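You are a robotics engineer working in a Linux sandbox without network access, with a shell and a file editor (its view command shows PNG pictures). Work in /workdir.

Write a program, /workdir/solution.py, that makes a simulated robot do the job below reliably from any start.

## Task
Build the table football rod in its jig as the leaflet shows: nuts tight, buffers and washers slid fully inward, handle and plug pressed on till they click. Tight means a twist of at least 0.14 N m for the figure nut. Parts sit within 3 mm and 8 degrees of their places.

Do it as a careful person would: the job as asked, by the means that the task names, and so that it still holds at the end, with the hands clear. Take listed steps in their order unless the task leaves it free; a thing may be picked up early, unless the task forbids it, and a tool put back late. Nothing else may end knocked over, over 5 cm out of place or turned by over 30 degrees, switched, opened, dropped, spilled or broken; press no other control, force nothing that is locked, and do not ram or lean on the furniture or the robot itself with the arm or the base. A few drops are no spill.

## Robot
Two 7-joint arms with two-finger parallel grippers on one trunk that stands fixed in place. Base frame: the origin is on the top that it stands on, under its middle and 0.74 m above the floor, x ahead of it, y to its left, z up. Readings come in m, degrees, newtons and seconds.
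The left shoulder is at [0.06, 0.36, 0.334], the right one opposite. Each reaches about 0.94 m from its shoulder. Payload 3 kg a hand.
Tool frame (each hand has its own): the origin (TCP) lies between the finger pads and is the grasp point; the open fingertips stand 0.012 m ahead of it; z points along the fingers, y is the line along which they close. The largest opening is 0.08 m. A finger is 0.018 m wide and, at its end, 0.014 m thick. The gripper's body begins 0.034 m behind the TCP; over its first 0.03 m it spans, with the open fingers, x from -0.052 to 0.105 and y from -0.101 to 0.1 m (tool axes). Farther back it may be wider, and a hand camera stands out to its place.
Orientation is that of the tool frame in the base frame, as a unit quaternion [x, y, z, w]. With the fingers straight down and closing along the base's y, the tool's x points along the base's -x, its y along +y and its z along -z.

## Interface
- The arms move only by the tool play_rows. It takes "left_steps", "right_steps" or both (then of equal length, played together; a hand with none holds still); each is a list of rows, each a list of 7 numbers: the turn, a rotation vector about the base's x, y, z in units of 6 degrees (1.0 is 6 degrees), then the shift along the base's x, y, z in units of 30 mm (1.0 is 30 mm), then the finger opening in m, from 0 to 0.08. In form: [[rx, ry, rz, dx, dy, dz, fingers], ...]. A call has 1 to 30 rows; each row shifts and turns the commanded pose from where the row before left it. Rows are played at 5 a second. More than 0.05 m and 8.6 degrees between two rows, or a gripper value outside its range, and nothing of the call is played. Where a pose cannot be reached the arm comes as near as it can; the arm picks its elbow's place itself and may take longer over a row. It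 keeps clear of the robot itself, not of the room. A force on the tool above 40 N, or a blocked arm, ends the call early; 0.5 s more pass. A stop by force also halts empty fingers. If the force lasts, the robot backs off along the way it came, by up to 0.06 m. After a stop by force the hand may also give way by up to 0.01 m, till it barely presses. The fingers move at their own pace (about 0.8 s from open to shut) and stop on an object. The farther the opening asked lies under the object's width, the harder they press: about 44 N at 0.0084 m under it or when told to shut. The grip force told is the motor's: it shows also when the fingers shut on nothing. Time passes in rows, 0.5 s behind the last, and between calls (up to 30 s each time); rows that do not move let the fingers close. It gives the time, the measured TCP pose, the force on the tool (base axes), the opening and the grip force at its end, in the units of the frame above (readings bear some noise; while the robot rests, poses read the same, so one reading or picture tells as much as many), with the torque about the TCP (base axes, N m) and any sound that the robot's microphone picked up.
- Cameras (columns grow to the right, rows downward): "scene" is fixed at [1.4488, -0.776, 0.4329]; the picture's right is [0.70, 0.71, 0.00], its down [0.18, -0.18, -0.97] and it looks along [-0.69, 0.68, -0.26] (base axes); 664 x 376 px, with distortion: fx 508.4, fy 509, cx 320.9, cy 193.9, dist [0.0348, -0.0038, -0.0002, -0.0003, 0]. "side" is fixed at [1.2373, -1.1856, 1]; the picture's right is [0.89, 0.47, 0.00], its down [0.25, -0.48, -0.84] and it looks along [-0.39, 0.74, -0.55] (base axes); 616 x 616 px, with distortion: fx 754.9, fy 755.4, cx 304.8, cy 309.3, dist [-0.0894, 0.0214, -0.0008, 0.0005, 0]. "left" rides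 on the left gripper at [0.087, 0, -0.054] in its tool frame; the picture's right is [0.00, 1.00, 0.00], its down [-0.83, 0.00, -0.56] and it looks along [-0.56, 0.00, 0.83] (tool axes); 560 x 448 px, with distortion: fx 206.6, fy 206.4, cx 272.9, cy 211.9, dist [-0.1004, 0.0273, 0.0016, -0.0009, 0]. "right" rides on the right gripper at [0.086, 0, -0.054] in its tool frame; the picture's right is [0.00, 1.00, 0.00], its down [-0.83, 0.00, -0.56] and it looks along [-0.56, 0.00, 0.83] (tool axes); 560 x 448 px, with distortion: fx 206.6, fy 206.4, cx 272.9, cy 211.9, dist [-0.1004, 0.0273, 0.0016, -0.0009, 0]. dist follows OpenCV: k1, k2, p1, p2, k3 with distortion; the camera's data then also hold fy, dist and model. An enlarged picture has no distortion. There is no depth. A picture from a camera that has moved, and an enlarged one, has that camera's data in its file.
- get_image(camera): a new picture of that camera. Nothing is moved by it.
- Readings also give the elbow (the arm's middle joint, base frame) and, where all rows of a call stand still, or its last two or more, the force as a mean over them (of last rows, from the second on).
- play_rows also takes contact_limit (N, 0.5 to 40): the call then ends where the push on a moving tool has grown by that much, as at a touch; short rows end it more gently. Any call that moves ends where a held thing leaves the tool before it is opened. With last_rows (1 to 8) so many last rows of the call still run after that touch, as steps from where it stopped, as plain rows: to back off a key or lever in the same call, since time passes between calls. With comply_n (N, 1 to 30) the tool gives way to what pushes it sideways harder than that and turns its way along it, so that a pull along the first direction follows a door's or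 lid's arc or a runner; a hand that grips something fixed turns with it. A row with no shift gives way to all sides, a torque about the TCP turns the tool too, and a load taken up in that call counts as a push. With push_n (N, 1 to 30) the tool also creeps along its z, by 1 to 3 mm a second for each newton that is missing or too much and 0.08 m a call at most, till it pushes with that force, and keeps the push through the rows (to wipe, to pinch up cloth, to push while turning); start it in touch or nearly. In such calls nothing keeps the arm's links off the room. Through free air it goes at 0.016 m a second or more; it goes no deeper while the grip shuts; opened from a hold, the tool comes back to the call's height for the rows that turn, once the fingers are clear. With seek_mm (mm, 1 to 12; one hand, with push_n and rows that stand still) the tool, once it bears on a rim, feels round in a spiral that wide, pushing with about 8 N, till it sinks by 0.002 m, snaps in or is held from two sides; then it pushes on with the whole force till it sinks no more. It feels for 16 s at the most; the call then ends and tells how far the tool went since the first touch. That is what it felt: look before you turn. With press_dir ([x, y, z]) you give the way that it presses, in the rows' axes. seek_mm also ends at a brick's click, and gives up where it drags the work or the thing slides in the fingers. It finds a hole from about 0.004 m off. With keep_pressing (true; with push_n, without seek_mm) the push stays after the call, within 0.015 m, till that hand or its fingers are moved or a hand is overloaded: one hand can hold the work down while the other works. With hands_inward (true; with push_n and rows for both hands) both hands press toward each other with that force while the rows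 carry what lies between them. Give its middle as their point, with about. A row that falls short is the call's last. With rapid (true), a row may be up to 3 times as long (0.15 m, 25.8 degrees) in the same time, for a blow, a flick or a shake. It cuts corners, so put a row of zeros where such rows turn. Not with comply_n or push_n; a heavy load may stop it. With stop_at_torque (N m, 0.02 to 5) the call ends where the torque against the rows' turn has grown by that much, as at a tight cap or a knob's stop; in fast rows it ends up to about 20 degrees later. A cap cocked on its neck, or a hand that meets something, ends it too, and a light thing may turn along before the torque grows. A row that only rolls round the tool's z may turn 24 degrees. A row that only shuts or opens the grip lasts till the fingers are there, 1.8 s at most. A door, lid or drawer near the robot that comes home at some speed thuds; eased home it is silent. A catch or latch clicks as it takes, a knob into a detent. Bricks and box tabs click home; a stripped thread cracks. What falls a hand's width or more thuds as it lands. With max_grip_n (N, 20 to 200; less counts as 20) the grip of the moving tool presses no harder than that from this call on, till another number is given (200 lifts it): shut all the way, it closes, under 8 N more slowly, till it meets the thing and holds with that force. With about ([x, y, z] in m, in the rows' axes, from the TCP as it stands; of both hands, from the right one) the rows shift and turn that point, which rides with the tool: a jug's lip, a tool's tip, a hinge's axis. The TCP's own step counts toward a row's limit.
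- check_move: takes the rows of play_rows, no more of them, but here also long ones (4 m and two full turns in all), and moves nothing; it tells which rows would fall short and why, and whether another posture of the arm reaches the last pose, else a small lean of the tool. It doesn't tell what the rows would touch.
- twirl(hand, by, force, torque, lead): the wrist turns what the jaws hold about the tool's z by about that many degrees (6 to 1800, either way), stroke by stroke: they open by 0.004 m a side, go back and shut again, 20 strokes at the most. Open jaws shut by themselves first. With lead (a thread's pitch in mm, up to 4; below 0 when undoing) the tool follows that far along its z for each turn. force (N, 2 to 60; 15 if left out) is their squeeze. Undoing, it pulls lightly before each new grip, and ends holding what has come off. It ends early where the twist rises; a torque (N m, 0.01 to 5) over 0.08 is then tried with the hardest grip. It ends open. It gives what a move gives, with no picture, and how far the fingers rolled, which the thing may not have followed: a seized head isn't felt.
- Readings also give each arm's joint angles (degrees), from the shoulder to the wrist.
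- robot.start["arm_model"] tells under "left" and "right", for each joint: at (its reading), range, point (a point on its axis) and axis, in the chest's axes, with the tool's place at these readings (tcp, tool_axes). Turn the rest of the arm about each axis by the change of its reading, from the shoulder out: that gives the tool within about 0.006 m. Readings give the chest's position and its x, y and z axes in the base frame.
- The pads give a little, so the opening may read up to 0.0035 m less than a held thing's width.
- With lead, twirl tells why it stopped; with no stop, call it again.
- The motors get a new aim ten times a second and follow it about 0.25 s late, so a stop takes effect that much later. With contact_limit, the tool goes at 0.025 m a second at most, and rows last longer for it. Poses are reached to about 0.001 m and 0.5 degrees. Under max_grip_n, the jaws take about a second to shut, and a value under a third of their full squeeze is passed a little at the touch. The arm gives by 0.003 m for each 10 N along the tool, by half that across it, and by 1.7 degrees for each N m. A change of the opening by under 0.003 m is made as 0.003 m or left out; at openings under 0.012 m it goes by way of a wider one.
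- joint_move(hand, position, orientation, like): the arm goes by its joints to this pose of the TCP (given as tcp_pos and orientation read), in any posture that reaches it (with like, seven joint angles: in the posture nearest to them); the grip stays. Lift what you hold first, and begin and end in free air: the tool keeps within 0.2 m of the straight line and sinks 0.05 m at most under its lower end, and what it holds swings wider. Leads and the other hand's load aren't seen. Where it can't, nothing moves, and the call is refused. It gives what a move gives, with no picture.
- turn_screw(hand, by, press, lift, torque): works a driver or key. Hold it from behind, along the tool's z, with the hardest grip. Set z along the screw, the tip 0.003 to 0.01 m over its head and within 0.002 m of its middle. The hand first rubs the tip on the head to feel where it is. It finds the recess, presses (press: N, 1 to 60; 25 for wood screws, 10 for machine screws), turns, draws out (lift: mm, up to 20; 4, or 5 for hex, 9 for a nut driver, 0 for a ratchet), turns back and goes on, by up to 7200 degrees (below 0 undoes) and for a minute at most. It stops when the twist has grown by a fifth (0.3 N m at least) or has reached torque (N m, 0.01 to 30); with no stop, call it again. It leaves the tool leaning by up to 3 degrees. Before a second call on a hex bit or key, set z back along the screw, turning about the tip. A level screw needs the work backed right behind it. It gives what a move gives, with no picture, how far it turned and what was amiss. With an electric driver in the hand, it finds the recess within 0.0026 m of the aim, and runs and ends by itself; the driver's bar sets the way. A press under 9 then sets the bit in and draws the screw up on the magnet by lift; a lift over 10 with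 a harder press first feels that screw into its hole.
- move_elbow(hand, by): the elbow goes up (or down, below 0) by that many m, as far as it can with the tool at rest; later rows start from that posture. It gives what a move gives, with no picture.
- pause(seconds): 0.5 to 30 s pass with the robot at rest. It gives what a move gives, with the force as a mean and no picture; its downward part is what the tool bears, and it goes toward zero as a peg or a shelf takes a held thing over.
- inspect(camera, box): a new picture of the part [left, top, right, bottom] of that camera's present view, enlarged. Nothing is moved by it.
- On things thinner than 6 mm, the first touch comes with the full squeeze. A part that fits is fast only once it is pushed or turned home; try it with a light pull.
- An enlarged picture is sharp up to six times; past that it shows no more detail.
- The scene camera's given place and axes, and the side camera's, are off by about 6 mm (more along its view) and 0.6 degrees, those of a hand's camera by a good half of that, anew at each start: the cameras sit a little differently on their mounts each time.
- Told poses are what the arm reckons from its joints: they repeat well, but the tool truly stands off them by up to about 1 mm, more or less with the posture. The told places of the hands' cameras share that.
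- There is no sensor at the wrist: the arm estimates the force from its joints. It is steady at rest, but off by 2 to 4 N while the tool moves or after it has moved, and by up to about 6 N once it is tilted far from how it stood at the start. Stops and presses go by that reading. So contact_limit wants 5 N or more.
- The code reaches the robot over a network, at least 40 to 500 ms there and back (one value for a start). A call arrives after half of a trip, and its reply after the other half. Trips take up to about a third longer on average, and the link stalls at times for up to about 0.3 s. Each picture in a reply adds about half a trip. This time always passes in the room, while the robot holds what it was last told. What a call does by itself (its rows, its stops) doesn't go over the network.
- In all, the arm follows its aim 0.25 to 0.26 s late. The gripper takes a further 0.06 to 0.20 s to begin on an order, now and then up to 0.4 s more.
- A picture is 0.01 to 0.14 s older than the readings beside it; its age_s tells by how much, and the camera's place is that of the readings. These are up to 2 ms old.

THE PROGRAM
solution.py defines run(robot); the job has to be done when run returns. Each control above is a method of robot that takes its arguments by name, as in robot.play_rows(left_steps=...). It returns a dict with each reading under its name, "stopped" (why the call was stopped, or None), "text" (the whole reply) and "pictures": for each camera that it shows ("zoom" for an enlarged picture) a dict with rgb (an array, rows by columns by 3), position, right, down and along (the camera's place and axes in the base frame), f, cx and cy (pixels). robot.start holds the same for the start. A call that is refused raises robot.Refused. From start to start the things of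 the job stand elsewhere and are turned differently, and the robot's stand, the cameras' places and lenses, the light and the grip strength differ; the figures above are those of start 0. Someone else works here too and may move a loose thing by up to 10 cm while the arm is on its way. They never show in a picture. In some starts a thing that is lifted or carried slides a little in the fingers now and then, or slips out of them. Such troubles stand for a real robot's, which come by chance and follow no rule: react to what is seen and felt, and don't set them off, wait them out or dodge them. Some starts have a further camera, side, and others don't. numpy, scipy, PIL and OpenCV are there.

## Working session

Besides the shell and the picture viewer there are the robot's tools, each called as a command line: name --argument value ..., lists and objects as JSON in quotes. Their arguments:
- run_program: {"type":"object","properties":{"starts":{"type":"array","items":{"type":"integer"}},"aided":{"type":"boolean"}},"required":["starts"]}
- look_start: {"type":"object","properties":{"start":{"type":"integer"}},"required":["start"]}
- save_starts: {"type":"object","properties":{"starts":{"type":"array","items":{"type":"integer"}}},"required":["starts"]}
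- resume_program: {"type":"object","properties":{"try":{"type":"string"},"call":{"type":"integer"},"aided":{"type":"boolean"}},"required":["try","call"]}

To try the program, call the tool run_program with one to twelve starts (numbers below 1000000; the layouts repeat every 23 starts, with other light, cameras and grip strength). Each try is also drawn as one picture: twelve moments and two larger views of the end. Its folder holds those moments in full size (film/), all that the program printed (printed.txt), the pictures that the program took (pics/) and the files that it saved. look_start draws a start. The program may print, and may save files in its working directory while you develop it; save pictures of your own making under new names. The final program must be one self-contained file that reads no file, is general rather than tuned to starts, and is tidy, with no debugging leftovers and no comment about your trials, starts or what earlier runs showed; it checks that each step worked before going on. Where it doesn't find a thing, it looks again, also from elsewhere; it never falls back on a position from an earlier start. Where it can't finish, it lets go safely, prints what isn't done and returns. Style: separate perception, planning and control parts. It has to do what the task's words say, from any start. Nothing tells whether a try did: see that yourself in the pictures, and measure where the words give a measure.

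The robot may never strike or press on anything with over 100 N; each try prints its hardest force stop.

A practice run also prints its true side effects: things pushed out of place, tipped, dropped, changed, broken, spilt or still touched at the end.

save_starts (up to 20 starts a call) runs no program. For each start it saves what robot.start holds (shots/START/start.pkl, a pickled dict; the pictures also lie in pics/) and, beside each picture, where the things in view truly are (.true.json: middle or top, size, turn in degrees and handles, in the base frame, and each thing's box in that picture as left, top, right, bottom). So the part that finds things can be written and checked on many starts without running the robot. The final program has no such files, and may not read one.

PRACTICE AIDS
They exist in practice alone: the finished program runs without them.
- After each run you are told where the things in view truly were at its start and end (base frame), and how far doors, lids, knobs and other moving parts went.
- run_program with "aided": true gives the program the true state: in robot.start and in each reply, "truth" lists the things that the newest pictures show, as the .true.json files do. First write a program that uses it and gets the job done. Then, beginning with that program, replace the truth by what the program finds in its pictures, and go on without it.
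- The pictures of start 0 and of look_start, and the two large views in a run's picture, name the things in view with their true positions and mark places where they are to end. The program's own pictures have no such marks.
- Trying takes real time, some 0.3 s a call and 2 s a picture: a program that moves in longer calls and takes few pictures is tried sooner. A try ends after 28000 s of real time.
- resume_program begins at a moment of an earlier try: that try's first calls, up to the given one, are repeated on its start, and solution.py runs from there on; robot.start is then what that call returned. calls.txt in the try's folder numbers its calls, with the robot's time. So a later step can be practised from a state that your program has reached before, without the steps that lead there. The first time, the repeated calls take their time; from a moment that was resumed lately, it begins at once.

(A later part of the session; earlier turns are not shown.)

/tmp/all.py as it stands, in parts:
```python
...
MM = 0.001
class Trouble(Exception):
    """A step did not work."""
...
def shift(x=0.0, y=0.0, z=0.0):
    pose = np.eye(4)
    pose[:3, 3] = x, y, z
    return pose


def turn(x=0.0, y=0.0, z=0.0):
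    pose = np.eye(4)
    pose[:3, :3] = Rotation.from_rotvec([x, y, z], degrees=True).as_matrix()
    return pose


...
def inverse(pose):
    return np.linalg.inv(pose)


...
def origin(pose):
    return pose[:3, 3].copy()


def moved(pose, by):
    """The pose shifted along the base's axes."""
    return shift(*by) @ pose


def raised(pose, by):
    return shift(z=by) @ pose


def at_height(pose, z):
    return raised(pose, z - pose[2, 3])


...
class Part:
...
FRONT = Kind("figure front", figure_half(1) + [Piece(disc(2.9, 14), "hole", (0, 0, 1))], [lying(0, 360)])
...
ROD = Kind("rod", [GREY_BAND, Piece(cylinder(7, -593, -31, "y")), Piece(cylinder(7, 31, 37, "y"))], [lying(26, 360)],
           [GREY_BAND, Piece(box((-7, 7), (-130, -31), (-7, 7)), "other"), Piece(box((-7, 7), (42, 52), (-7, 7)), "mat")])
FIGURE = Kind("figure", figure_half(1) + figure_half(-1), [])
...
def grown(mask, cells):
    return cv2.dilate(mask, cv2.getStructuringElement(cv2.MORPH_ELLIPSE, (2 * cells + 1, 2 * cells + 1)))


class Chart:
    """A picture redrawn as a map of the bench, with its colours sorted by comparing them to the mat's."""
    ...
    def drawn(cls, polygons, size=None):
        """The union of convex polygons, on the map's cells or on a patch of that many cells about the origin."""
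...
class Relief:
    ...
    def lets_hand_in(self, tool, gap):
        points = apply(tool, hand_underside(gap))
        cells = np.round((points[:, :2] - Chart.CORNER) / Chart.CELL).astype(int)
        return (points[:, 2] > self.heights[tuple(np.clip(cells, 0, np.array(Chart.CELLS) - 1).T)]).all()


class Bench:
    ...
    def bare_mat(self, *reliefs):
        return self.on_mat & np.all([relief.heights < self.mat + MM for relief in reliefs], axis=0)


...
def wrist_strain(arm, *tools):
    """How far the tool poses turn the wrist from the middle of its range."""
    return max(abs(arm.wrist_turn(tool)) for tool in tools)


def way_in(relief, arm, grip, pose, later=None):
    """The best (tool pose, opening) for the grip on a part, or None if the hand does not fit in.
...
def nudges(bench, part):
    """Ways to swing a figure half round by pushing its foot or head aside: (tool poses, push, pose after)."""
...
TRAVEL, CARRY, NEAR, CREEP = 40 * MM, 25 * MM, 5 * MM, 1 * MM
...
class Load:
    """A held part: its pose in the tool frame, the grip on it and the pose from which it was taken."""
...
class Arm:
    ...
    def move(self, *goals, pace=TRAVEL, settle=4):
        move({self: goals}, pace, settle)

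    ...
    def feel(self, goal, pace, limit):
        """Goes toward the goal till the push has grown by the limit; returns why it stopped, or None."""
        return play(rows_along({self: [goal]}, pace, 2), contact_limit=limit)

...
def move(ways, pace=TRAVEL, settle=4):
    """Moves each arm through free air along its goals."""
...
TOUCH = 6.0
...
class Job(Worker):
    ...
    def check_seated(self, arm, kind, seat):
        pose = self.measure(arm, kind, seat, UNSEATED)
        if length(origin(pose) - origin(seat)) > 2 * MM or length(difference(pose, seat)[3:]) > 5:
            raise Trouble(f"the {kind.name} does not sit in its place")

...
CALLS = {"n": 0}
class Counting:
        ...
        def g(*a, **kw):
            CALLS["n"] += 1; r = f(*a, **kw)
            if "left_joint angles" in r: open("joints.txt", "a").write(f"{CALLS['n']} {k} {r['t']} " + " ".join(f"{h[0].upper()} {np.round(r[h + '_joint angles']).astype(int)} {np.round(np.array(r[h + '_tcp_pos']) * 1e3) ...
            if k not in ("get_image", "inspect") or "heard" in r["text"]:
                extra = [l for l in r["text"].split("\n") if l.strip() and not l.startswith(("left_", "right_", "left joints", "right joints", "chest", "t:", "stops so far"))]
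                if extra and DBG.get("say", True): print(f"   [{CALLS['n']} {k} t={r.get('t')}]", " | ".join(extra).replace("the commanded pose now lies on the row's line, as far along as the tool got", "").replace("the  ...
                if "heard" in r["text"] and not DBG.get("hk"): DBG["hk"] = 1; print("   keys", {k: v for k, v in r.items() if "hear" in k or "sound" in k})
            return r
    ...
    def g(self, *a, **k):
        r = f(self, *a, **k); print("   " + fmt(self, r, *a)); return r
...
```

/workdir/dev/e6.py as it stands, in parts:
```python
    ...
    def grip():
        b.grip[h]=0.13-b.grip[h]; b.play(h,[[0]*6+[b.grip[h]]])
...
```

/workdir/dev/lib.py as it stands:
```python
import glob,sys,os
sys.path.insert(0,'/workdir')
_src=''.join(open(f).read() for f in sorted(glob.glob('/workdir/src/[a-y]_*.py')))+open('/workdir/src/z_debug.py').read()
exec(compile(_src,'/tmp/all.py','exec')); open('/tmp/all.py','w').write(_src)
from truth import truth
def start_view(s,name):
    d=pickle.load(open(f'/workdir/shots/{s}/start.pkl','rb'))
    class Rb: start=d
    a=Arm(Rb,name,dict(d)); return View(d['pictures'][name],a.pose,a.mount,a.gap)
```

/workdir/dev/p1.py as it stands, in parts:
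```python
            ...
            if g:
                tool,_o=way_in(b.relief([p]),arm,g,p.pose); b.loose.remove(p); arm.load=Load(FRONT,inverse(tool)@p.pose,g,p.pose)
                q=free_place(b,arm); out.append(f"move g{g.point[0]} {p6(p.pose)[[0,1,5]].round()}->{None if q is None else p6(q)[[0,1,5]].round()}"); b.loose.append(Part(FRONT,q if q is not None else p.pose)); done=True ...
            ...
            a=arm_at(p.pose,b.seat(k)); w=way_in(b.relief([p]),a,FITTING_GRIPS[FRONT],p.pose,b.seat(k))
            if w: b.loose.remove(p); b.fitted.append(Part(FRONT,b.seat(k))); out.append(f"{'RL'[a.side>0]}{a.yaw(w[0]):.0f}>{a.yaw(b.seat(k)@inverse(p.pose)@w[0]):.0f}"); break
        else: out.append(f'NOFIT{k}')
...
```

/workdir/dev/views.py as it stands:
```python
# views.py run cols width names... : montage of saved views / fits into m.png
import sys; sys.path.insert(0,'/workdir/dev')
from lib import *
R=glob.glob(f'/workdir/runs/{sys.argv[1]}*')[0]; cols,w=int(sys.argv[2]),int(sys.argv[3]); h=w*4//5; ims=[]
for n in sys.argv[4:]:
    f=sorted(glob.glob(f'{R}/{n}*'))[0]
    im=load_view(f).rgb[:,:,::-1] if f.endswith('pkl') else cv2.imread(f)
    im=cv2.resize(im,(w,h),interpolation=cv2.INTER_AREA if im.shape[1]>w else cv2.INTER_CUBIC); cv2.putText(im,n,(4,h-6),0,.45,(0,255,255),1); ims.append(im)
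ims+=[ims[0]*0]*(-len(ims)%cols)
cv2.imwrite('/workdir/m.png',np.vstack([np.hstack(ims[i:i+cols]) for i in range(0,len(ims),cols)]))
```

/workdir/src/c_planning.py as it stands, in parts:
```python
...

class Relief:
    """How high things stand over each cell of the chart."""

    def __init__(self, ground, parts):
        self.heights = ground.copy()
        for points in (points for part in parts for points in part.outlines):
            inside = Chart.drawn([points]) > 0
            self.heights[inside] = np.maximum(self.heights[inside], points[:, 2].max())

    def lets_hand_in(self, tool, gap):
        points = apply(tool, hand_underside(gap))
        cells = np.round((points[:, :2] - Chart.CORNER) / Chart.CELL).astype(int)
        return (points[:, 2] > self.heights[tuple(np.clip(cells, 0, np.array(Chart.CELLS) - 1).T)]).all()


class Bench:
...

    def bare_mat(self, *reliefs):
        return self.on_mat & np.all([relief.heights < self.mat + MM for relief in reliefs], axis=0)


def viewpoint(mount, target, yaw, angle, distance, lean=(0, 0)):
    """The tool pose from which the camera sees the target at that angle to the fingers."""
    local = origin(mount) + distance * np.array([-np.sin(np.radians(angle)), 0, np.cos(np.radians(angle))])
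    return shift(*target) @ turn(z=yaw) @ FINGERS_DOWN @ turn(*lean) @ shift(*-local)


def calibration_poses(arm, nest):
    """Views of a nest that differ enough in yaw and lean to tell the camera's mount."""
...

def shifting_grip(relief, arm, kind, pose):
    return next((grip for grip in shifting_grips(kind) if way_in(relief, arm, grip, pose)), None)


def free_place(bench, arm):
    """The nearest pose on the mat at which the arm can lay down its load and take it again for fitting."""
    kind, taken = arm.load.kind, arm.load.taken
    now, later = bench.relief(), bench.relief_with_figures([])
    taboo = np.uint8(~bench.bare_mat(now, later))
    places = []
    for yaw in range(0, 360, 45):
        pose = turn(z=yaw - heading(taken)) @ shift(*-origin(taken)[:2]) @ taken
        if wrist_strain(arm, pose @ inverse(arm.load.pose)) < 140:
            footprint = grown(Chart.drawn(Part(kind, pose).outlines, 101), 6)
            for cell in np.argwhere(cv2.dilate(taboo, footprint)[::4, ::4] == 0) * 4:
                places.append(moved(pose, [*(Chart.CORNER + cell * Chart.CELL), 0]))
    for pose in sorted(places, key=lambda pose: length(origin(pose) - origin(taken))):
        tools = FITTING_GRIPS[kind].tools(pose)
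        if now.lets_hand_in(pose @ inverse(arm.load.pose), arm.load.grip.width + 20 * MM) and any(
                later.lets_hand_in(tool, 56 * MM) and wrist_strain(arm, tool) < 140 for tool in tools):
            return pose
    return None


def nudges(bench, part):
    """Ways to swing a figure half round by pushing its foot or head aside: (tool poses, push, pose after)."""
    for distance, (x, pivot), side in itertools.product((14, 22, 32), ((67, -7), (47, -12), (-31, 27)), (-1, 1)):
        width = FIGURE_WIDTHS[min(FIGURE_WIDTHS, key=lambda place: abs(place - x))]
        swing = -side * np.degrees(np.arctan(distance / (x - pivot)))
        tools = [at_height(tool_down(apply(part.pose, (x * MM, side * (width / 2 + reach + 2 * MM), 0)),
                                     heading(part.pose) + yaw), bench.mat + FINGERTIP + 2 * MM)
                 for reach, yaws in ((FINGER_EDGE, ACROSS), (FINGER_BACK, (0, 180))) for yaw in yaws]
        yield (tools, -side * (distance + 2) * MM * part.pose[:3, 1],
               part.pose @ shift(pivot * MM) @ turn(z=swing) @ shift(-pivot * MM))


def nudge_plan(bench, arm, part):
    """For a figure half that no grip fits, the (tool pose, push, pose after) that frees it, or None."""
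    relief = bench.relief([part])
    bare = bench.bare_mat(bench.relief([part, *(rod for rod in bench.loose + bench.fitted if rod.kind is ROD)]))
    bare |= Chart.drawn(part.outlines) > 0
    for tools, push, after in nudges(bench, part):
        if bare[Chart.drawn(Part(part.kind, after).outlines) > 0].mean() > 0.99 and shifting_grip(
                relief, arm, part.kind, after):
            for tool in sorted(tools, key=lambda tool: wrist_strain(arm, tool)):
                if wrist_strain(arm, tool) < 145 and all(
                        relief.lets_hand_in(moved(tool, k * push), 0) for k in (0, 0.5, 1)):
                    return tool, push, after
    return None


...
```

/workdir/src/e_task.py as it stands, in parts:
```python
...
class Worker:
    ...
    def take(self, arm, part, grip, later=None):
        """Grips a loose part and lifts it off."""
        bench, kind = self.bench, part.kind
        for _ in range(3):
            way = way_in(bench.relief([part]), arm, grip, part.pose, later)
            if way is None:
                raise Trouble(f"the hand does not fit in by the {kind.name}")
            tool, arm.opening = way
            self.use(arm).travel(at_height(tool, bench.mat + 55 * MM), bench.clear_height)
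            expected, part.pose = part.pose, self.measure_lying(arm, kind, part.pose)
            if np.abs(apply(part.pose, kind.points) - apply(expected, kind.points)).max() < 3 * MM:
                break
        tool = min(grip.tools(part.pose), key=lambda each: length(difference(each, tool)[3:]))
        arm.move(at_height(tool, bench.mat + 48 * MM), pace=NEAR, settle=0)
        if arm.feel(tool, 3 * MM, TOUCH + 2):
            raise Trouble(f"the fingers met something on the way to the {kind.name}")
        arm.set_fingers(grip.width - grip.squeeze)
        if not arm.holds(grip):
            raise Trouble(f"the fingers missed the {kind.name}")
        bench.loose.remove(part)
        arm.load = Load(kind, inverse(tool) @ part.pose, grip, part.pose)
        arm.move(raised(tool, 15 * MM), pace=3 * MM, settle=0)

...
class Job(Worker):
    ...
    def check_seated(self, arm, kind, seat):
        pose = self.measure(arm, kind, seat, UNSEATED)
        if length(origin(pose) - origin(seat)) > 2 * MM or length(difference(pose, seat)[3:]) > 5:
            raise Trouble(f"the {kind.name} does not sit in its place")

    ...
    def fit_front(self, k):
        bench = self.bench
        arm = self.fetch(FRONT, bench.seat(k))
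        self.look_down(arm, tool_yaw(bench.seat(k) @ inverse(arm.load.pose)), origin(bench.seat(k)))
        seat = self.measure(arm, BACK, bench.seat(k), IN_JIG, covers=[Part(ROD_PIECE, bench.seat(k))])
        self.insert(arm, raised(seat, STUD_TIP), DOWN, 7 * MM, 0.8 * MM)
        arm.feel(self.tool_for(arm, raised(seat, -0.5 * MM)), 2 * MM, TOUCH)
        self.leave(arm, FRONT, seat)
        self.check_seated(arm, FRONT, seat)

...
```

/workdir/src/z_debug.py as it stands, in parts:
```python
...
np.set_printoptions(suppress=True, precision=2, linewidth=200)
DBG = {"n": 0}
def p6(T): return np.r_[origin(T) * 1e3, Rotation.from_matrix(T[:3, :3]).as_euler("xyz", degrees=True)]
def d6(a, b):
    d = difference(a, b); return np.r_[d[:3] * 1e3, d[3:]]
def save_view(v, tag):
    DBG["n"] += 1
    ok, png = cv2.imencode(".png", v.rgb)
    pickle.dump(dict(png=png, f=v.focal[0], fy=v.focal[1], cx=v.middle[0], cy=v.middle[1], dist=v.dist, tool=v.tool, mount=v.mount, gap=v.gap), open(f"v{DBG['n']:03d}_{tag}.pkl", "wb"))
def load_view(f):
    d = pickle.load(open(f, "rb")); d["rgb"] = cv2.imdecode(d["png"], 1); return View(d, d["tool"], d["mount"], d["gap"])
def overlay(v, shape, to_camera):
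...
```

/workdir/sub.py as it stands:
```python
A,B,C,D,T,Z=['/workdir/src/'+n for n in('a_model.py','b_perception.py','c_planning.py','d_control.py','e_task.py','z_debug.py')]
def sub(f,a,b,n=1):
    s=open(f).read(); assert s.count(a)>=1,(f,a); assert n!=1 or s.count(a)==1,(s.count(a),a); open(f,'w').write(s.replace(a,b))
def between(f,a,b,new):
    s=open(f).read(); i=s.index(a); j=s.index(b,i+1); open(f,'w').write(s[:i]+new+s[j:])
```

```bash
cd /workdir; ls -la --time-style=full-iso runs/037*/film.png | awk '{print $7,$9}'; grep -v -E "candidate" runs/037_start5/printed.txt | awk '/figure front 3/{f=1} f' | head -12 | cut -c1-200;  grep -v -E "candidate" runs/037_start4/printed.txt | awk '/== rod/{f=1} f' | head -12 | cut -c1-200; grep -h "stopped.*left the tool\|^[a-z].*:" runs/037_start[345]/printed.txt | cut -c1-150 | uniq | head -30
```

```text
00:00:00.000000000 runs/037_start25/film.png
00:00:00.000000000 runs/037_start3/film.png
00:00:00.000000000 runs/037_start4/film.png
00:00:00.000000000 runs/037_start5/film.png
== figure front 3 (call 243 t 376.4 v99 fit73)
   measure figure front [520.43 296.36   8.95  -0.    -0.03  -0.12] d [ 0.62 -0.17  0.01 -0.   -0.    0.  ] share 0.93 fit74
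   feel left at [537.7 295.9  22.4] short [0.22 0.42 0.36] F [0.4 0.4 1.2] 
   measure figure back [455.05 145.4   54.89   0.    -0.    -0.04] d [ 0.33  0.47 -0.08  0.   -0.   -0.12] share 1.00 fit75
   load [454.01 144.69  84.81  -0.17   0.35   0.28] held [-18.43  -0.1   13.66 179.94  -0.12  -0.06] gap 29.1 F [ 1.1 -1.1 -0.1] share 0.87 fit76
   feel left at [473.6 145.6  85.6] short [-0.14 -0.34 -0.01] F [ 0.7 -0.2  0.4] 
   load [455.16 145.68  71.78   0.02  -0.24   0.22] held [-18.52  -0.13  13.71 179.91  -0.11   0.01] gap 29.1 F [ 0.7 -0.2  0.4] share 0.85 fit77
   feel left at [473.9 145.   68.2] short [-0.35  0.23 -0.07] F [0.4 0.7 0.3] 
   measure figure front [457.12 145.02  55.19  -0.23   0.43   0.22] d [ 2.07 -0.38  0.3  -0.24  0.43  0.26] share 0.78 fit78
figure front 3: the figure front does not sit in its place
figure front 3: no figure front was found
figure front 3: no figure front was found
== rod (call 227 t 382.9 v104 fit82)
rod: a hole of the rod does not show
rod: a hole of the rod does not show
rod: a hole of the rod does not show
rod: the fingers missed the rod
rod: the fingers missed the rod
Not done: rod, figure front 1, figure front 2, figure front 3, nut 1, tightening nut 1, nut 2, tightening nut 2, nut 3, tightening nut 3, right buffer, sliding the right buffer in, left buffer, slidin
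figure back 1: the figure back is not where it was expected
   [178 play_rows t=307.9] stopped in row 6 (right hand): the held thing left the tool; the commanded pose is now the measured one
figure back 3: a move was stopped: stopped in row 6 (right hand): the held thing left the tool; the commanded pose is now the measured one
rod: a hole of the rod does not show
rod: the fingers missed the rod
figure back 2: the figure back is not where it was expected
figure front 3: the figure front does not sit in its place
figure front 3: no figure front was found
```

```bash
cd /workdir && sed -i "s/R=glob.glob(f'\/workdir\/runs\/{sys.argv\[1\]}\*')\[0\]/R=sorted(glob.glob('\/workdir\/runs\/'+sys.argv[1].replace('_','_start')+('' if '_' in sys.argv[1] else '*')))[0]/" dev/views.py && python3 dev/views.py 037_5 4 400 fit076 fit077 fit078 fit256 && cp m.png m2.png && ls runs/037_start4 | grep -E "^v(0[78]|1[0-2])" | tr '\n' ' '; python3 dev/views.py 037_4 4 400 fit059 v105 v106 v10[7-9]*full && python3 -c "
import cv2,numpy as np
cv2.imwrite('m.png',np.vstack([cv2.imread('m2.png'),cv2.imread('m.png')]))"
```

```text
v070_right_zoom.pkl v071_right_zoom.pkl v072_left_zoom.pkl v073_left_zoom.pkl v074_left_zoom.pkl v075_left_zoom.pkl v076_left_zoom.pkl v077_left_zoom.pkl v078_right_zoom.pkl v079_left_full.pkl v080_left_zoom.pkl v081_left_zoom.pkl v082_left_zoom.pkl v083_left_zoom.pkl v084_left_zoom.pkl v085_left_zoom.pkl v086_left_zoom.pkl v087_left_zoom.pkl v088_left_zoom.pkl v089_left_zoom.pkl v100_right_zoom.pkl v101_right_zoom.pkl v102_right_zoom.pkl v103_right_zoom.pkl v104_right_zoom.pkl v105_right_zoom.pkl v106_left_zoom.pkl v107_left_full.pkl v108_left_zoom.pkl v109_left_zoom.pkl v110_left_zoom.pkl v111_left_zoom.pkl v112_left_zoom.pkl v113_left_zoom.pkl v114_left_zoom.pkl v115_left_zoom.pkl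 v116_left_zoom.pkl v117_left_zoom.pkl v118_left_zoom.pkl v119_right_full.pkl v120_right_zoom.pkl v121_right_zoom.pkl v122_right_zoom.pkl v123_right_zoom.pkl v124_right_zoom.pkl v125_right_zoom.pkl v126_left_zoom.pkl v127_left_full.pkl v128_left_zoom.pkl v129_left_zoom.pkl 
```

View /workdir/m.png

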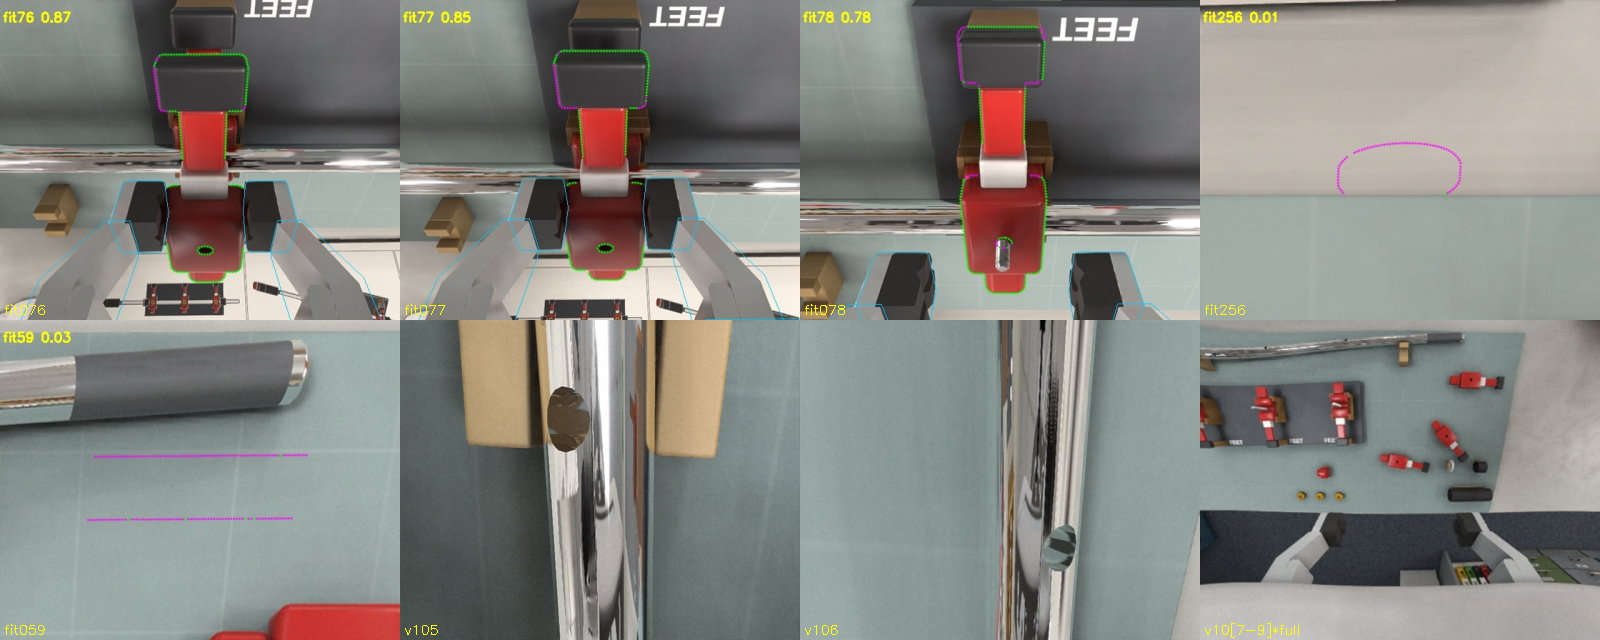

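```bash
cd /workdir && grep -v -E "candidate" runs/037_start4/printed.txt | awk '/== figure back 3/{f=1} f' | head -14 | cut -c1-200; ls runs/037_start4/film; python3 dev/views.py 037_4 4 400 v072 v073 v074 v075
```

```text
== figure back 3 (call 138 t 217.2 v71 fit51)
   measure figure front [ 444.48  323.45    9.04   -0.     -0.01 -162.88] d [-0.12 -0.81 -0.02 -0.    0.01 -0.09] share 0.77 fit52
   feel left at [443.6 323.3  23.7] short [-0.07 -0.15 -0.86] F [-2.1  0.2 -1.2] 
   load [512.42 360.05  49.42  -0.23  -0.22  45.2 ] held [ -0.71  -0.12  14.78 179.87   0.26   0.08] gap 29.7 F [-0.4  0.2 -1.3] share 1.00 fit53
   feel left at [512.7 360.3  24.2] short [-0.04  0.14 -0.39] F [ 0.4 -1.3 -0.6] 
   measure figure front [512.05 359.57   9.01   0.    -0.01  44.7 ] d [ 0.05 -0.43 -0.02  0.   -0.   -0.3 ] share 0.81 fit54
   laid down at [512.   360.     9.04  -0.    -0.01  45.  ]
   measure figure front [401.27 226.59   9.04   0.    -0.    -7.08] d [-0.75 -0.65 -0.02  0.    0.    0.01] share 0.80 fit55
   feel left at [402.3 226.9  23.2] short [-0.04 -0.44 -0.36] F [-1.3  0.8 -0.5] 
   load [400.63 400.5   49.58   0.01  -0.03  89.78] held [   0.42   -0.01   14.52 -179.91   -0.05 -179.94] gap 29.7 F [-0.6 -0.1 -0.5] share 0.99 fit56
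   feel left at [399.9 400.4  23.6] short [ 0.07  0.01 -0.04] F [ 0.4  0.5 -0.3] 
   measure figure front [400.13 399.78   9.    -0.     0.02  89.82] d [ 0.13 -0.22 -0.03 -0.02 -0.   -0.18] share 0.97 fit57
   laid down at [400.   400.     9.04   0.    -0.    90.  ]
   measure figure back [ 602.34 -224.98   23.06   -0.      0.02    0.04] d [-0.18 -0.04 -0.   -0.    0.02  0.1 ] share 0.99 fit58
00_0s.png
01_25s.png
02_63s.png
03_88s.png
04_126s.png
05_160s.png
06_228s.png
07_291s.png
08_405s.png
09_504s.png
10_664s.png
11_700s.png
```

View /workdir/m.png

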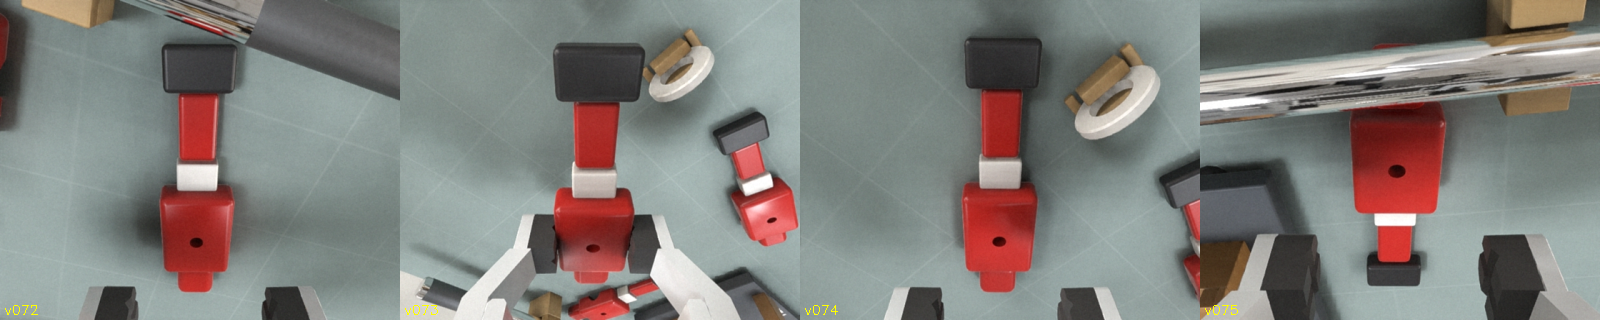

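```bash
cd /workdir && python3 - <<'E'
from sub import *
sub(C,'''    def bare_mat(self, *reliefs):
        return self.on_mat & np.all([relief.heights < self.mat + MM for relief in reliefs], axis=0)
''','''    def bare_mat(self, *reliefs):
        return self.on_mat & np.all([relief.heights < self.mat + MM for relief in reliefs], axis=0)

    @property
    def rods(self):
        return [part for part in self.loose + self.fitted if part.kind is ROD]

    def sliding_room(self, part):
        """Where the part can slide on the mat; it passes under the rod."""
        return self.bare_mat(self.relief([part, *self.rods])) | (grown(footprint(part), 1) > 0)
''')
sub(C,'''class Relief:''','''def footprint(part, by=(0, 0, 0)):
    return Chart.drawn([points + by for points in part.outlines])


class Relief:''')
sub(C,'''def shifting_grip(relief''','''def way_out(bench, part, tool, gap):
    """The shift that draws a part out from under the rod, so that it can be lifted; None if there is no room."""
    under = grown(Chart.drawn([points for rod in bench.rods for points in rod.outlines]), 3) > 0
    if not under[footprint(part) > 0].any():
        return np.zeros(3)
    relief, room = bench.relief([part]), bench.sliding_room(part)
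    ways = [origin(turn(z=angle) @ shift(1)) for angle in range(0, 360, 20)]
    for distance in np.arange(1, 16) * 5 * MM:
        ways = [way for way in ways if room[footprint(part, distance * way) > 0].all()
                and relief.lets_hand_in(moved(tool, distance * way), gap)]
        for way in ways:
            if not under[footprint(part, distance * way) > 0].any():
                return distance * way
    return None


def shifting_grip(relief''')
sub(C,'''    relief = bench.relief([part])
    bare = bench.bare_mat(bench.relief([part, *(rod for rod in bench.loose + bench.fitted if rod.kind is ROD)]))
    bare |= Chart.drawn(part.outlines) > 0
    for tools, push, after in nudges(bench, part):
        if bare[Chart.drawn(Part(part.kind, after).outlines) > 0].mean() > 0.99 and shifting_grip(
                relief, arm, part.kind, after):
            for tool in sorted(tools, key=lambda tool: wrist_strain(arm, tool)):
                if wrist_strain(arm, tool) < 145 and all(
                        relief.lets_hand_in(moved(tool, k * push), 0) for k in (0, 0.5, 1)):''','''    whole, relief, room = bench.relief(), bench.relief([part]), bench.sliding_room(part)
    for tools, push, after in nudges(bench, part):
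        if room[footprint(Part(part.kind, after)) > 0].all() and shifting_grip(relief, arm, part.kind, after):
            for tool in sorted(tools, key=lambda tool: wrist_strain(arm, tool)):
                if wrist_strain(arm, tool) < 145 and whole.lets_hand_in(tool, 0) and all(
                        relief.lets_hand_in(moved(tool, k * push), 0) for k in (0.5, 1)):''')
sub(C,"((67, -7), (47, -12), (-31, 27))","((67, -7), (47, -12), (-38, 25))")
sub(C,"side * (width / 2 + reach + 2 * MM)","side * (width / 2 + reach + 3.5 * MM)")
sub(C,"-side * (distance + 2) * MM","-side * (distance + 3.5) * MM")
sub(C,"            footprint = grown(Chart.drawn(Part(kind, pose).outlines, 101), 6)\n            for cell in np.argwhere(cv2.dilate(taboo, footprint)","            needed = grown(Chart.drawn(Part(kind, pose).outlines, 101), 6)\n            for cell in np.argwhere(cv2.dilate(taboo, needed)")
sub(T,'''        arm.move(at_height(tool, bench.mat + 48 * MM), pace=NEAR, settle=0)
        if arm.feel(tool, 3 * MM, TOUCH + 2):
            raise Trouble(f"the fingers met something on the way to the {kind.name}")''','''        out = way_out(bench, part, tool, grip.width)
        if out is None:
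            raise Trouble(f"the {kind.name} is caught under the rod")
        arm.move(at_height(tool, bench.mat + 48 * MM), pace=NEAR, settle=0)
        if arm.feel(tool, 3 * MM, TOUCH + 2):
            raise Trouble(f"the fingers met something on the way to the {kind.name}")''')
sub(T,'''        arm.load = Load(kind, inverse(tool) @ part.pose, grip, part.pose)
        arm.move(raised(tool, 15 * MM), pace=3 * MM, settle=0)''','''        arm.load = Load(kind, inverse(tool) @ part.pose, grip, moved(part.pose, out))
        arm.move(raised(tool, MM), raised(moved(tool, out), MM), raised(moved(tool, out), 15 * MM), pace=3 * MM, settle=0)''')
sub(T,"self.check_seated(arm, FRONT, seat)","self.check_seated(arm, FIGURE, seat)")
sub(T,"origin(seat)) > 2 * MM or","origin(seat)) > 2.5 * MM or")
# dev: verbose prints to a file
sub(Z,'''DBG = {"n": 0}''','''DBG = {"n": 0}
import builtins
def print(*a, **k):
    s = " ".join(map(str, a))
    if "Counting" in globals() and CALLS["n"]:
        open("log.txt", "a").write(s + "\\n")
        if s.startswith((" ", "==", "jig", "rod 3")): return
        s = s[:130]
    builtins.print(s, **k)''')
s=open('dev/p1.py').read()
s=s.replace("tool,_o=way_in(b.relief([p]),arm,g,p.pose);","tool,_o=way_in(b.relief([p]),arm,g,p.pose); o=way_out(b,p,tool,g.width); out+=['CAUGHT'] if o is None else [f'out{(o[:2]*1e3).round()}'] if o.any() else [];")
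s=s.replace("if w: b.loose.remove(p);","if w: o=way_out(b,p,w[0],.03); out+=['CAUGHT2'] if o is None else [f'out{(o[:2]*1e3).round()}'] if o.any() else []; b.loose.remove(p);")
open('dev/p1.py','w').write(s)
E
python3 dev/p1.py 300 > /tmp/p1.txt; grep -c nudge /tmp/p1.txt; head -25 /tmp/p1.txt | grep -E "out|nudge" | cut -c1-250;  grep -E "STUCK|NOFIT|None|CAUGHT" /tmp/p1.txt | cut -c1-250
```

```text
6
2 0.7s move g1 [514. 305. -82.]->[552. 304. 180.]; nudge [389. 312. -79.] by [-17.  -3.]; out[15.  0.]; move g70 [383. 311. -66.]->[400. 384.  90.]; L-131>-180; L-180>0; L-90>-180
4 0.5s out[15.  0.]; move g1 [402. 226.  -7.]->[400. 400.  90.]; out[5. 0.]; move g1 [ 445.  323. -163.]->[512. 360.  45.]; L-103>-180; L-135>-180; L-90>-180
9 0.4s out[5. 0.]; move g1 [446. 395. 176.]->[448. 416.  45.]; move g1 [513. 297. 142.]->[520. 296.  -0.]; L-0>0; L-180>-180; L45>0
14 0.5s out[15.  0.]; move g1 [402. 323.  -6.]->[400. 400.  90.]; move g1 [ 501.  241. -173.]->[520. 304.   0.]; L-111>-180; L-180>-180; L-90>-180
20 0.4s out[15.  0.]; move g1 [434. 309. 156.]->[416. 400.  90.]; L-0>0; L-48>0; L-90>-180
23 0.4s CAUGHT; move g-31 [377. 363. -31.]->[400. 392. 135.]; move g1 [453. 252.  10.]->[552. 264. 180.]; L-180>0; L-164>0; L-45>-180
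270 0.4s move g1 [ 552.  297. -138.]->[ 552.  296. -180.]; STUCK; L-50>-180; L-180>0; NOFIT2
307 0.7s move g-31 [ 592.  341. -170.]->[592. 328.   0.]; move g1 [572. 199. -67.]->[568. 200.  90.]; nudge [394. 316. 102.] by [-17.  -4.]; CAUGHT; move g70 [393. 316. 112.]->[400. 384.  90.]; L-90>-180; L0>0; L-90>-180
```

```bash
cd /workdir && wc -l src/*.py && cat build.sh && cat src/a_model.py
```

```text
  271 src/a_model.py
  417 src/b_perception.py
  227 src/c_planning.py
  220 src/d_control.py
  595 src/e_task.py
  136 src/z_debug.py
 1866 total
#!/bin/bash
# build.sh [dev-main [checkpoint]]  : with an argument, a development build
cd /workdir
if [ -n "$1" ]; then cat src/[a-y]_*.py src/z_debug.py "$1" > solution.py; else cat src/[a-y]_*.py > solution.py; fi
if [ -n "$2" ]; then echo "STATE='$(cat $2)'" >> solution.py; fi
python3 -c "import ast;ast.parse(open('solution.py').read())"
"""Builds the table football rod in its jig, in the order of the leaflet.

Parts of this file:
  geometry    rigid transforms and the shapes of the parts and of the hand
  perception  finding parts in the hand cameras' pictures, camera calibration
  planning    grasps, viewpoints and free places
  control     moving the arms and fingers
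  task        the leaflet's steps, each with its check

Lengths are in metres and angles in degrees; shapes are drawn in millimetres.
"""
import contextlib
import itertools
from dataclasses import dataclass
from functools import partial

import cv2
import numpy as np
from scipy.ndimage import median_filter
from scipy.spatial.transform import Rotation

MM = 0.001


class Trouble(Exception):
    """A step did not work."""


# ============================================================================
# Geometry
# ============================================================================

def shift(x=0.0, y=0.0, z=0.0):
    pose = np.eye(4)
    pose[:3, 3] = x, y, z
    return pose


def turn(x=0.0, y=0.0, z=0.0):
    pose = np.eye(4)
    pose[:3, :3] = Rotation.from_rotvec([x, y, z], degrees=True).as_matrix()
    return pose


def twist(six):
    return shift(*six[:3]) @ turn(*six[3:6])


def inverse(pose):
    return np.linalg.inv(pose)


def apply(pose, points):
    return np.asarray(points) @ pose[:3, :3].T + pose[:3, 3]


def origin(pose):
    return pose[:3, 3].copy()


def moved(pose, by):
    """The pose shifted along the base's axes."""
    return shift(*by) @ pose


def raised(pose, by):
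    return shift(z=by) @ pose


def at_height(pose, z):
    return raised(pose, z - pose[2, 3])


def rotation_vector(pose):
    return Rotation.from_matrix(pose[:3, :3]).as_rotvec(degrees=True)


def difference(pose, reference):
    """Shift and turn that lead from the reference to the pose, in the base's axes."""
    return np.r_[origin(pose) - origin(reference), rotation_vector(pose @ inverse(reference))]


def heading(pose):
    """Turn about the vertical of a pose whose z axis points roughly up."""
    return np.degrees(np.arctan2(pose[1, 0] - pose[0, 1], pose[0, 0] + pose[1, 1]))


def levelled(pose):
    return shift(*origin(pose)) @ turn(z=heading(pose))


def through(right, left):
    """The upright pose midway between two points whose y axis runs from the first to the second."""
    x, y, z = (left - right) / length(left - right)
    return shift(*(left + right) / 2) @ turn(z=np.degrees(np.arctan2(-x, y))) @ turn(x=np.degrees(np.arcsin(z)))


def tilt(pose, reference=np.eye(4), axis=2):
    """The angle between an axis of the pose and the same axis of the reference."""
    return np.degrees(np.arccos(np.clip(pose[:3, axis] @ reference[:3, axis], -1, 1)))


def wrapped(angle, middle=0.0):
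    return (angle - middle + 180.0) % 360.0 - 180.0 + middle


def length(vector):
    return float(np.linalg.norm(vector))


FINGERS_DOWN = turn(y=180)


def tool_down(position, yaw=0.0):
    return shift(*position) @ turn(z=yaw) @ FINGERS_DOWN


def tool_yaw(tool):
    return heading(tool @ FINGERS_DOWN)


def box(xs, ys, zs, rounding=0.3):
    low, high = np.sort([xs, ys, zs], axis=1).T
    octant = np.array([v for v in itertools.product(range(4), repeat=3) if sum(v) == 3], float)
    octant /= np.linalg.norm(octant, axis=1, keepdims=True)
    signs = np.array(list(itertools.product((-1, 1), repeat=3)))
    corners = signs[:, None] * ((high - low) / 2 - rounding + rounding * octant)
    return ((low + high) / 2 + corners).reshape(-1, 3) * MM


def lathe(profile, axis="z", at=(0, 0, 0), sides=48):
    """Body of revolution from (radius, place along the axis) pairs."""
    angles = np.arange(sides) * 2 * np.pi / sides
    rings = np.vstack([np.c_[r * np.cos(angles), r * np.sin(angles), np.full(sides, h)] for r, h in profile])
    return (np.roll(rings, "zxy".index(axis), axis=1) + at) * MM


def cylinder(radius, start, end, axis="z", chamfer=0.6, at=(0, 0, 0)):
    return lathe([(radius - chamfer, start), (radius, start + chamfer),
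                  (radius, end - chamfer), (radius - chamfer, end)], axis, at)


@dataclass
class Piece:
    """A convex piece of a shape.

    cue names the colour by which its outline shows; without one it only hides
    other outlines. With a normal it is a mark on a face, such as a hole.
    """
    points: np.ndarray
    cue: str = None
    normal: tuple = None


# A figure's half has its origin on the stud's axis in the joint face, x toward
# the feet and z along the stud. Round parts for the rod have their axis along y.

def figure_half(side):
    return [Piece(box((-20, 22), (-14.95, 14.95), (0, 14 * side), 3.0), "red"),
            Piece(box((-39.9, -20), (-8.9, 8.9), (0, 10 * side), 3.8), "red"),
            Piece(box((22, 34), (-8.5, 8.5), (0, 8.5 * side), 0.8)),
            Piece(box((34, 60.2), (-6.9, 6.9), (0, 5.5 * side), 1.2), "red"),
            Piece(box((60.2, 74.9), (-11.9, 11.9), (0, 7.4 * side), 1.5), "dark"),
            Piece(lathe([(7.5, -15.5), (7.5, 15.5)], "y", sides=12))]


def nest_shape():
    pieces = [Piece(box((-24.45, 24.45), (-18.45, 18.45), (-19.8, 0)), "wood")]
    for sx, sy in itertools.product((-1, 1), repeat=2):
        pieces += [Piece(box((24.45 * sx, 13.55 * sx), (18.45 * sy, 15.5 * sy), (-1, 7)), "wood"),
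                   Piece(box((24.45 * sx, 21.5 * sx), (15.5 * sy, 8.9 * sy), (-1, 7)), "wood")]
    return pieces


def hand_shape(gap):
    """Fingers and palm in the tool frame, a little oversize."""
    half = gap / MM / 2
    pieces = [Piece(box((-30, 30), (-101, 101), (-90, -35), 3))]
    for side in (-1, 1):
        tip = box((-9.3, 9.3), (side * (half - 0.3), side * (half + 14.5)), (-6, 10.5), 1.5)
        neck = box((-9.3, 9.3), (side * (half + 8), side * (half + 16)), (-8, -5))
        wrist = box((-10.5, 10.5), (side * (half + 12), side * (half + 27)), (-34, -21))
        pieces += [Piece(tip), Piece(np.vstack([neck, wrist]))]
    return pieces


def grid(xs, ys, step):
    axes = [np.linspace(low, high, int(np.ceil((high - low) / step)) + 1) for low, high in (xs, ys)]
    return np.stack(np.meshgrid(*axes), axis=-1).reshape(-1, 2)


def hand_underside(gap):
    """Points on those faces of fingers, palm and camera that look along the tool's z."""
    finger = grid((-10, 10), (0, 27), 2)
    depth = np.where(finger[:, 1] < 15.5, 12, np.interp(finger[:, 1], (15.5, 27), (-6, -22)))
    finger = np.c_[finger[:, 0], gap / MM / 2 + finger[:, 1], depth]
    body = np.vstack([grid((-33, 33), (-102, 102), 4), grid((-54, 107), (-30, 30), 4)])
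    return np.vstack([finger, finger * (1, -1, 1), np.c_[body, np.full(len(body), -33)]]) * MM


def disc(radius, height):
    return lathe([(radius, height)])


@dataclass(eq=False)
class Kind:
    """A kind of part.

    A lie is a pose in which it can rest over a point of the mat, with the turn after which it
    looks the same again. The look is the coloured pieces by which it is told from afar. The
    stand is what may hide some of it while it lies there.
    """
    name: str
    shape: list
    lies: list
    look: list = None
    stand: tuple = ()

    def __post_init__(self):
        self.look = self.look or [piece for piece in self.shape if piece.cue == self.shape[0].cue]
        self.points = np.vstack([piece.points for piece in self.shape if piece.cue] or [self.shape[0].points])


@dataclass(eq=False)
class Part:
    kind: Kind
    pose: np.ndarray

    @property
    def outlines(self):
        return [apply(self.pose, piece.points) for piece in self.kind.shape]


def lying(height, repeat, attitude=np.eye(4)):
    return shift(z=height * MM) @ attitude, repeat


FOOT_REST = Piece(box((62, 73), (-10, 10), (-19.8, 7)), "wood")
NEST = Kind("nest", nest_shape(), [lying(32, 360)], nest_shape() + [FOOT_REST])
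PLATE = Kind("plate", [Piece(box((-57, 70), (-186, 186), (-32, -19.8)))], [])
BACK = Kind("figure back", figure_half(-1) + [Piece(cylinder(2.5, -7, 24))], [lying(14, 360)])
FRONT = Kind("figure front", figure_half(1) + [Piece(disc(2.9, 14), "hole", (0, 0, 1))], [lying(0, 360)])
NUT = Kind("nut", [Piece(cylinder(10.47, 0, 10), "brass")], [lying(0, 0)])
BUFFER = Kind("buffer", [Piece(cylinder(13.48, -11, 11, "y"), "dark")], [lying(13.5, 180)])
WASHER = Kind("washer", [Piece(cylinder(13.5, -2, 2, "y"), "white")], [lying(13.5, 180)],
              stand=(Piece(box((-11, 11), (-6, 6), (-13.5, -5))),))
HANDLE = Kind("handle", [Piece(cylinder(15.96, -50.1, 50.1, "y"), "dark")], [lying(16, 180)])
PLUG = Kind("plug", [Piece(lathe([(13.2, 0), (13.45, 0.4), (13.45, 10.15), (12.95, 11.4), (11.7, 11.9)], "y"), "red"),
                     Piece(lathe([(7.97, -10.1), (8.97, -8), (8.97, 0)], "y"), "red")], [lying(13.5, 360)])
GREY_BAND = Piece(cylinder(7.05, -31, 31, "y", 0.2), "dark")
ROD = Kind("rod", [GREY_BAND, Piece(cylinder(7, -593, -31, "y")), Piece(cylinder(7, 31, 37, "y"))], [lying(26, 360)],
           [GREY_BAND, Piece(box((-7, 7), (-130, -31), (-7, 7)), "other"), Piece(box((-7, 7), (42, 52), (-7, 7)), "mat")])

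FIGURE = Kind("figure", figure_half(1) + figure_half(-1), [])
ROD_PIECE = Kind("piece of rod", [Piece(cylinder(7, -35, 35, "y"))], [])

NEST_PITCH = 150 * MM
RING_STOP = 19 * MM
NEST_ABOVE_MAT = 32 * MM
HALF_THICKNESS = 14 * MM
STUD_TIP = 24 * MM
SEAT_IN_NEST = shift(-1 * MM, 0, HALF_THICKNESS)
BAND_FROM_MIDDLE_HOLE = shift(y=333 * MM)
ROD_ENDS = {-1: 260 * MM, 1: 370 * MM}
HALF_LENGTHS = {BUFFER: 11 * MM, WASHER: 2 * MM, HANDLE: 50 * MM}
HANDLE_BORE = 59 * MM
SPIGOT = 10 * MM
THREAD_PITCH = 0.8 * MM
FINGERTIP = 12 * MM
FINGER_EDGE = 9 * MM
FINGER_BACK = 14 * MM
```

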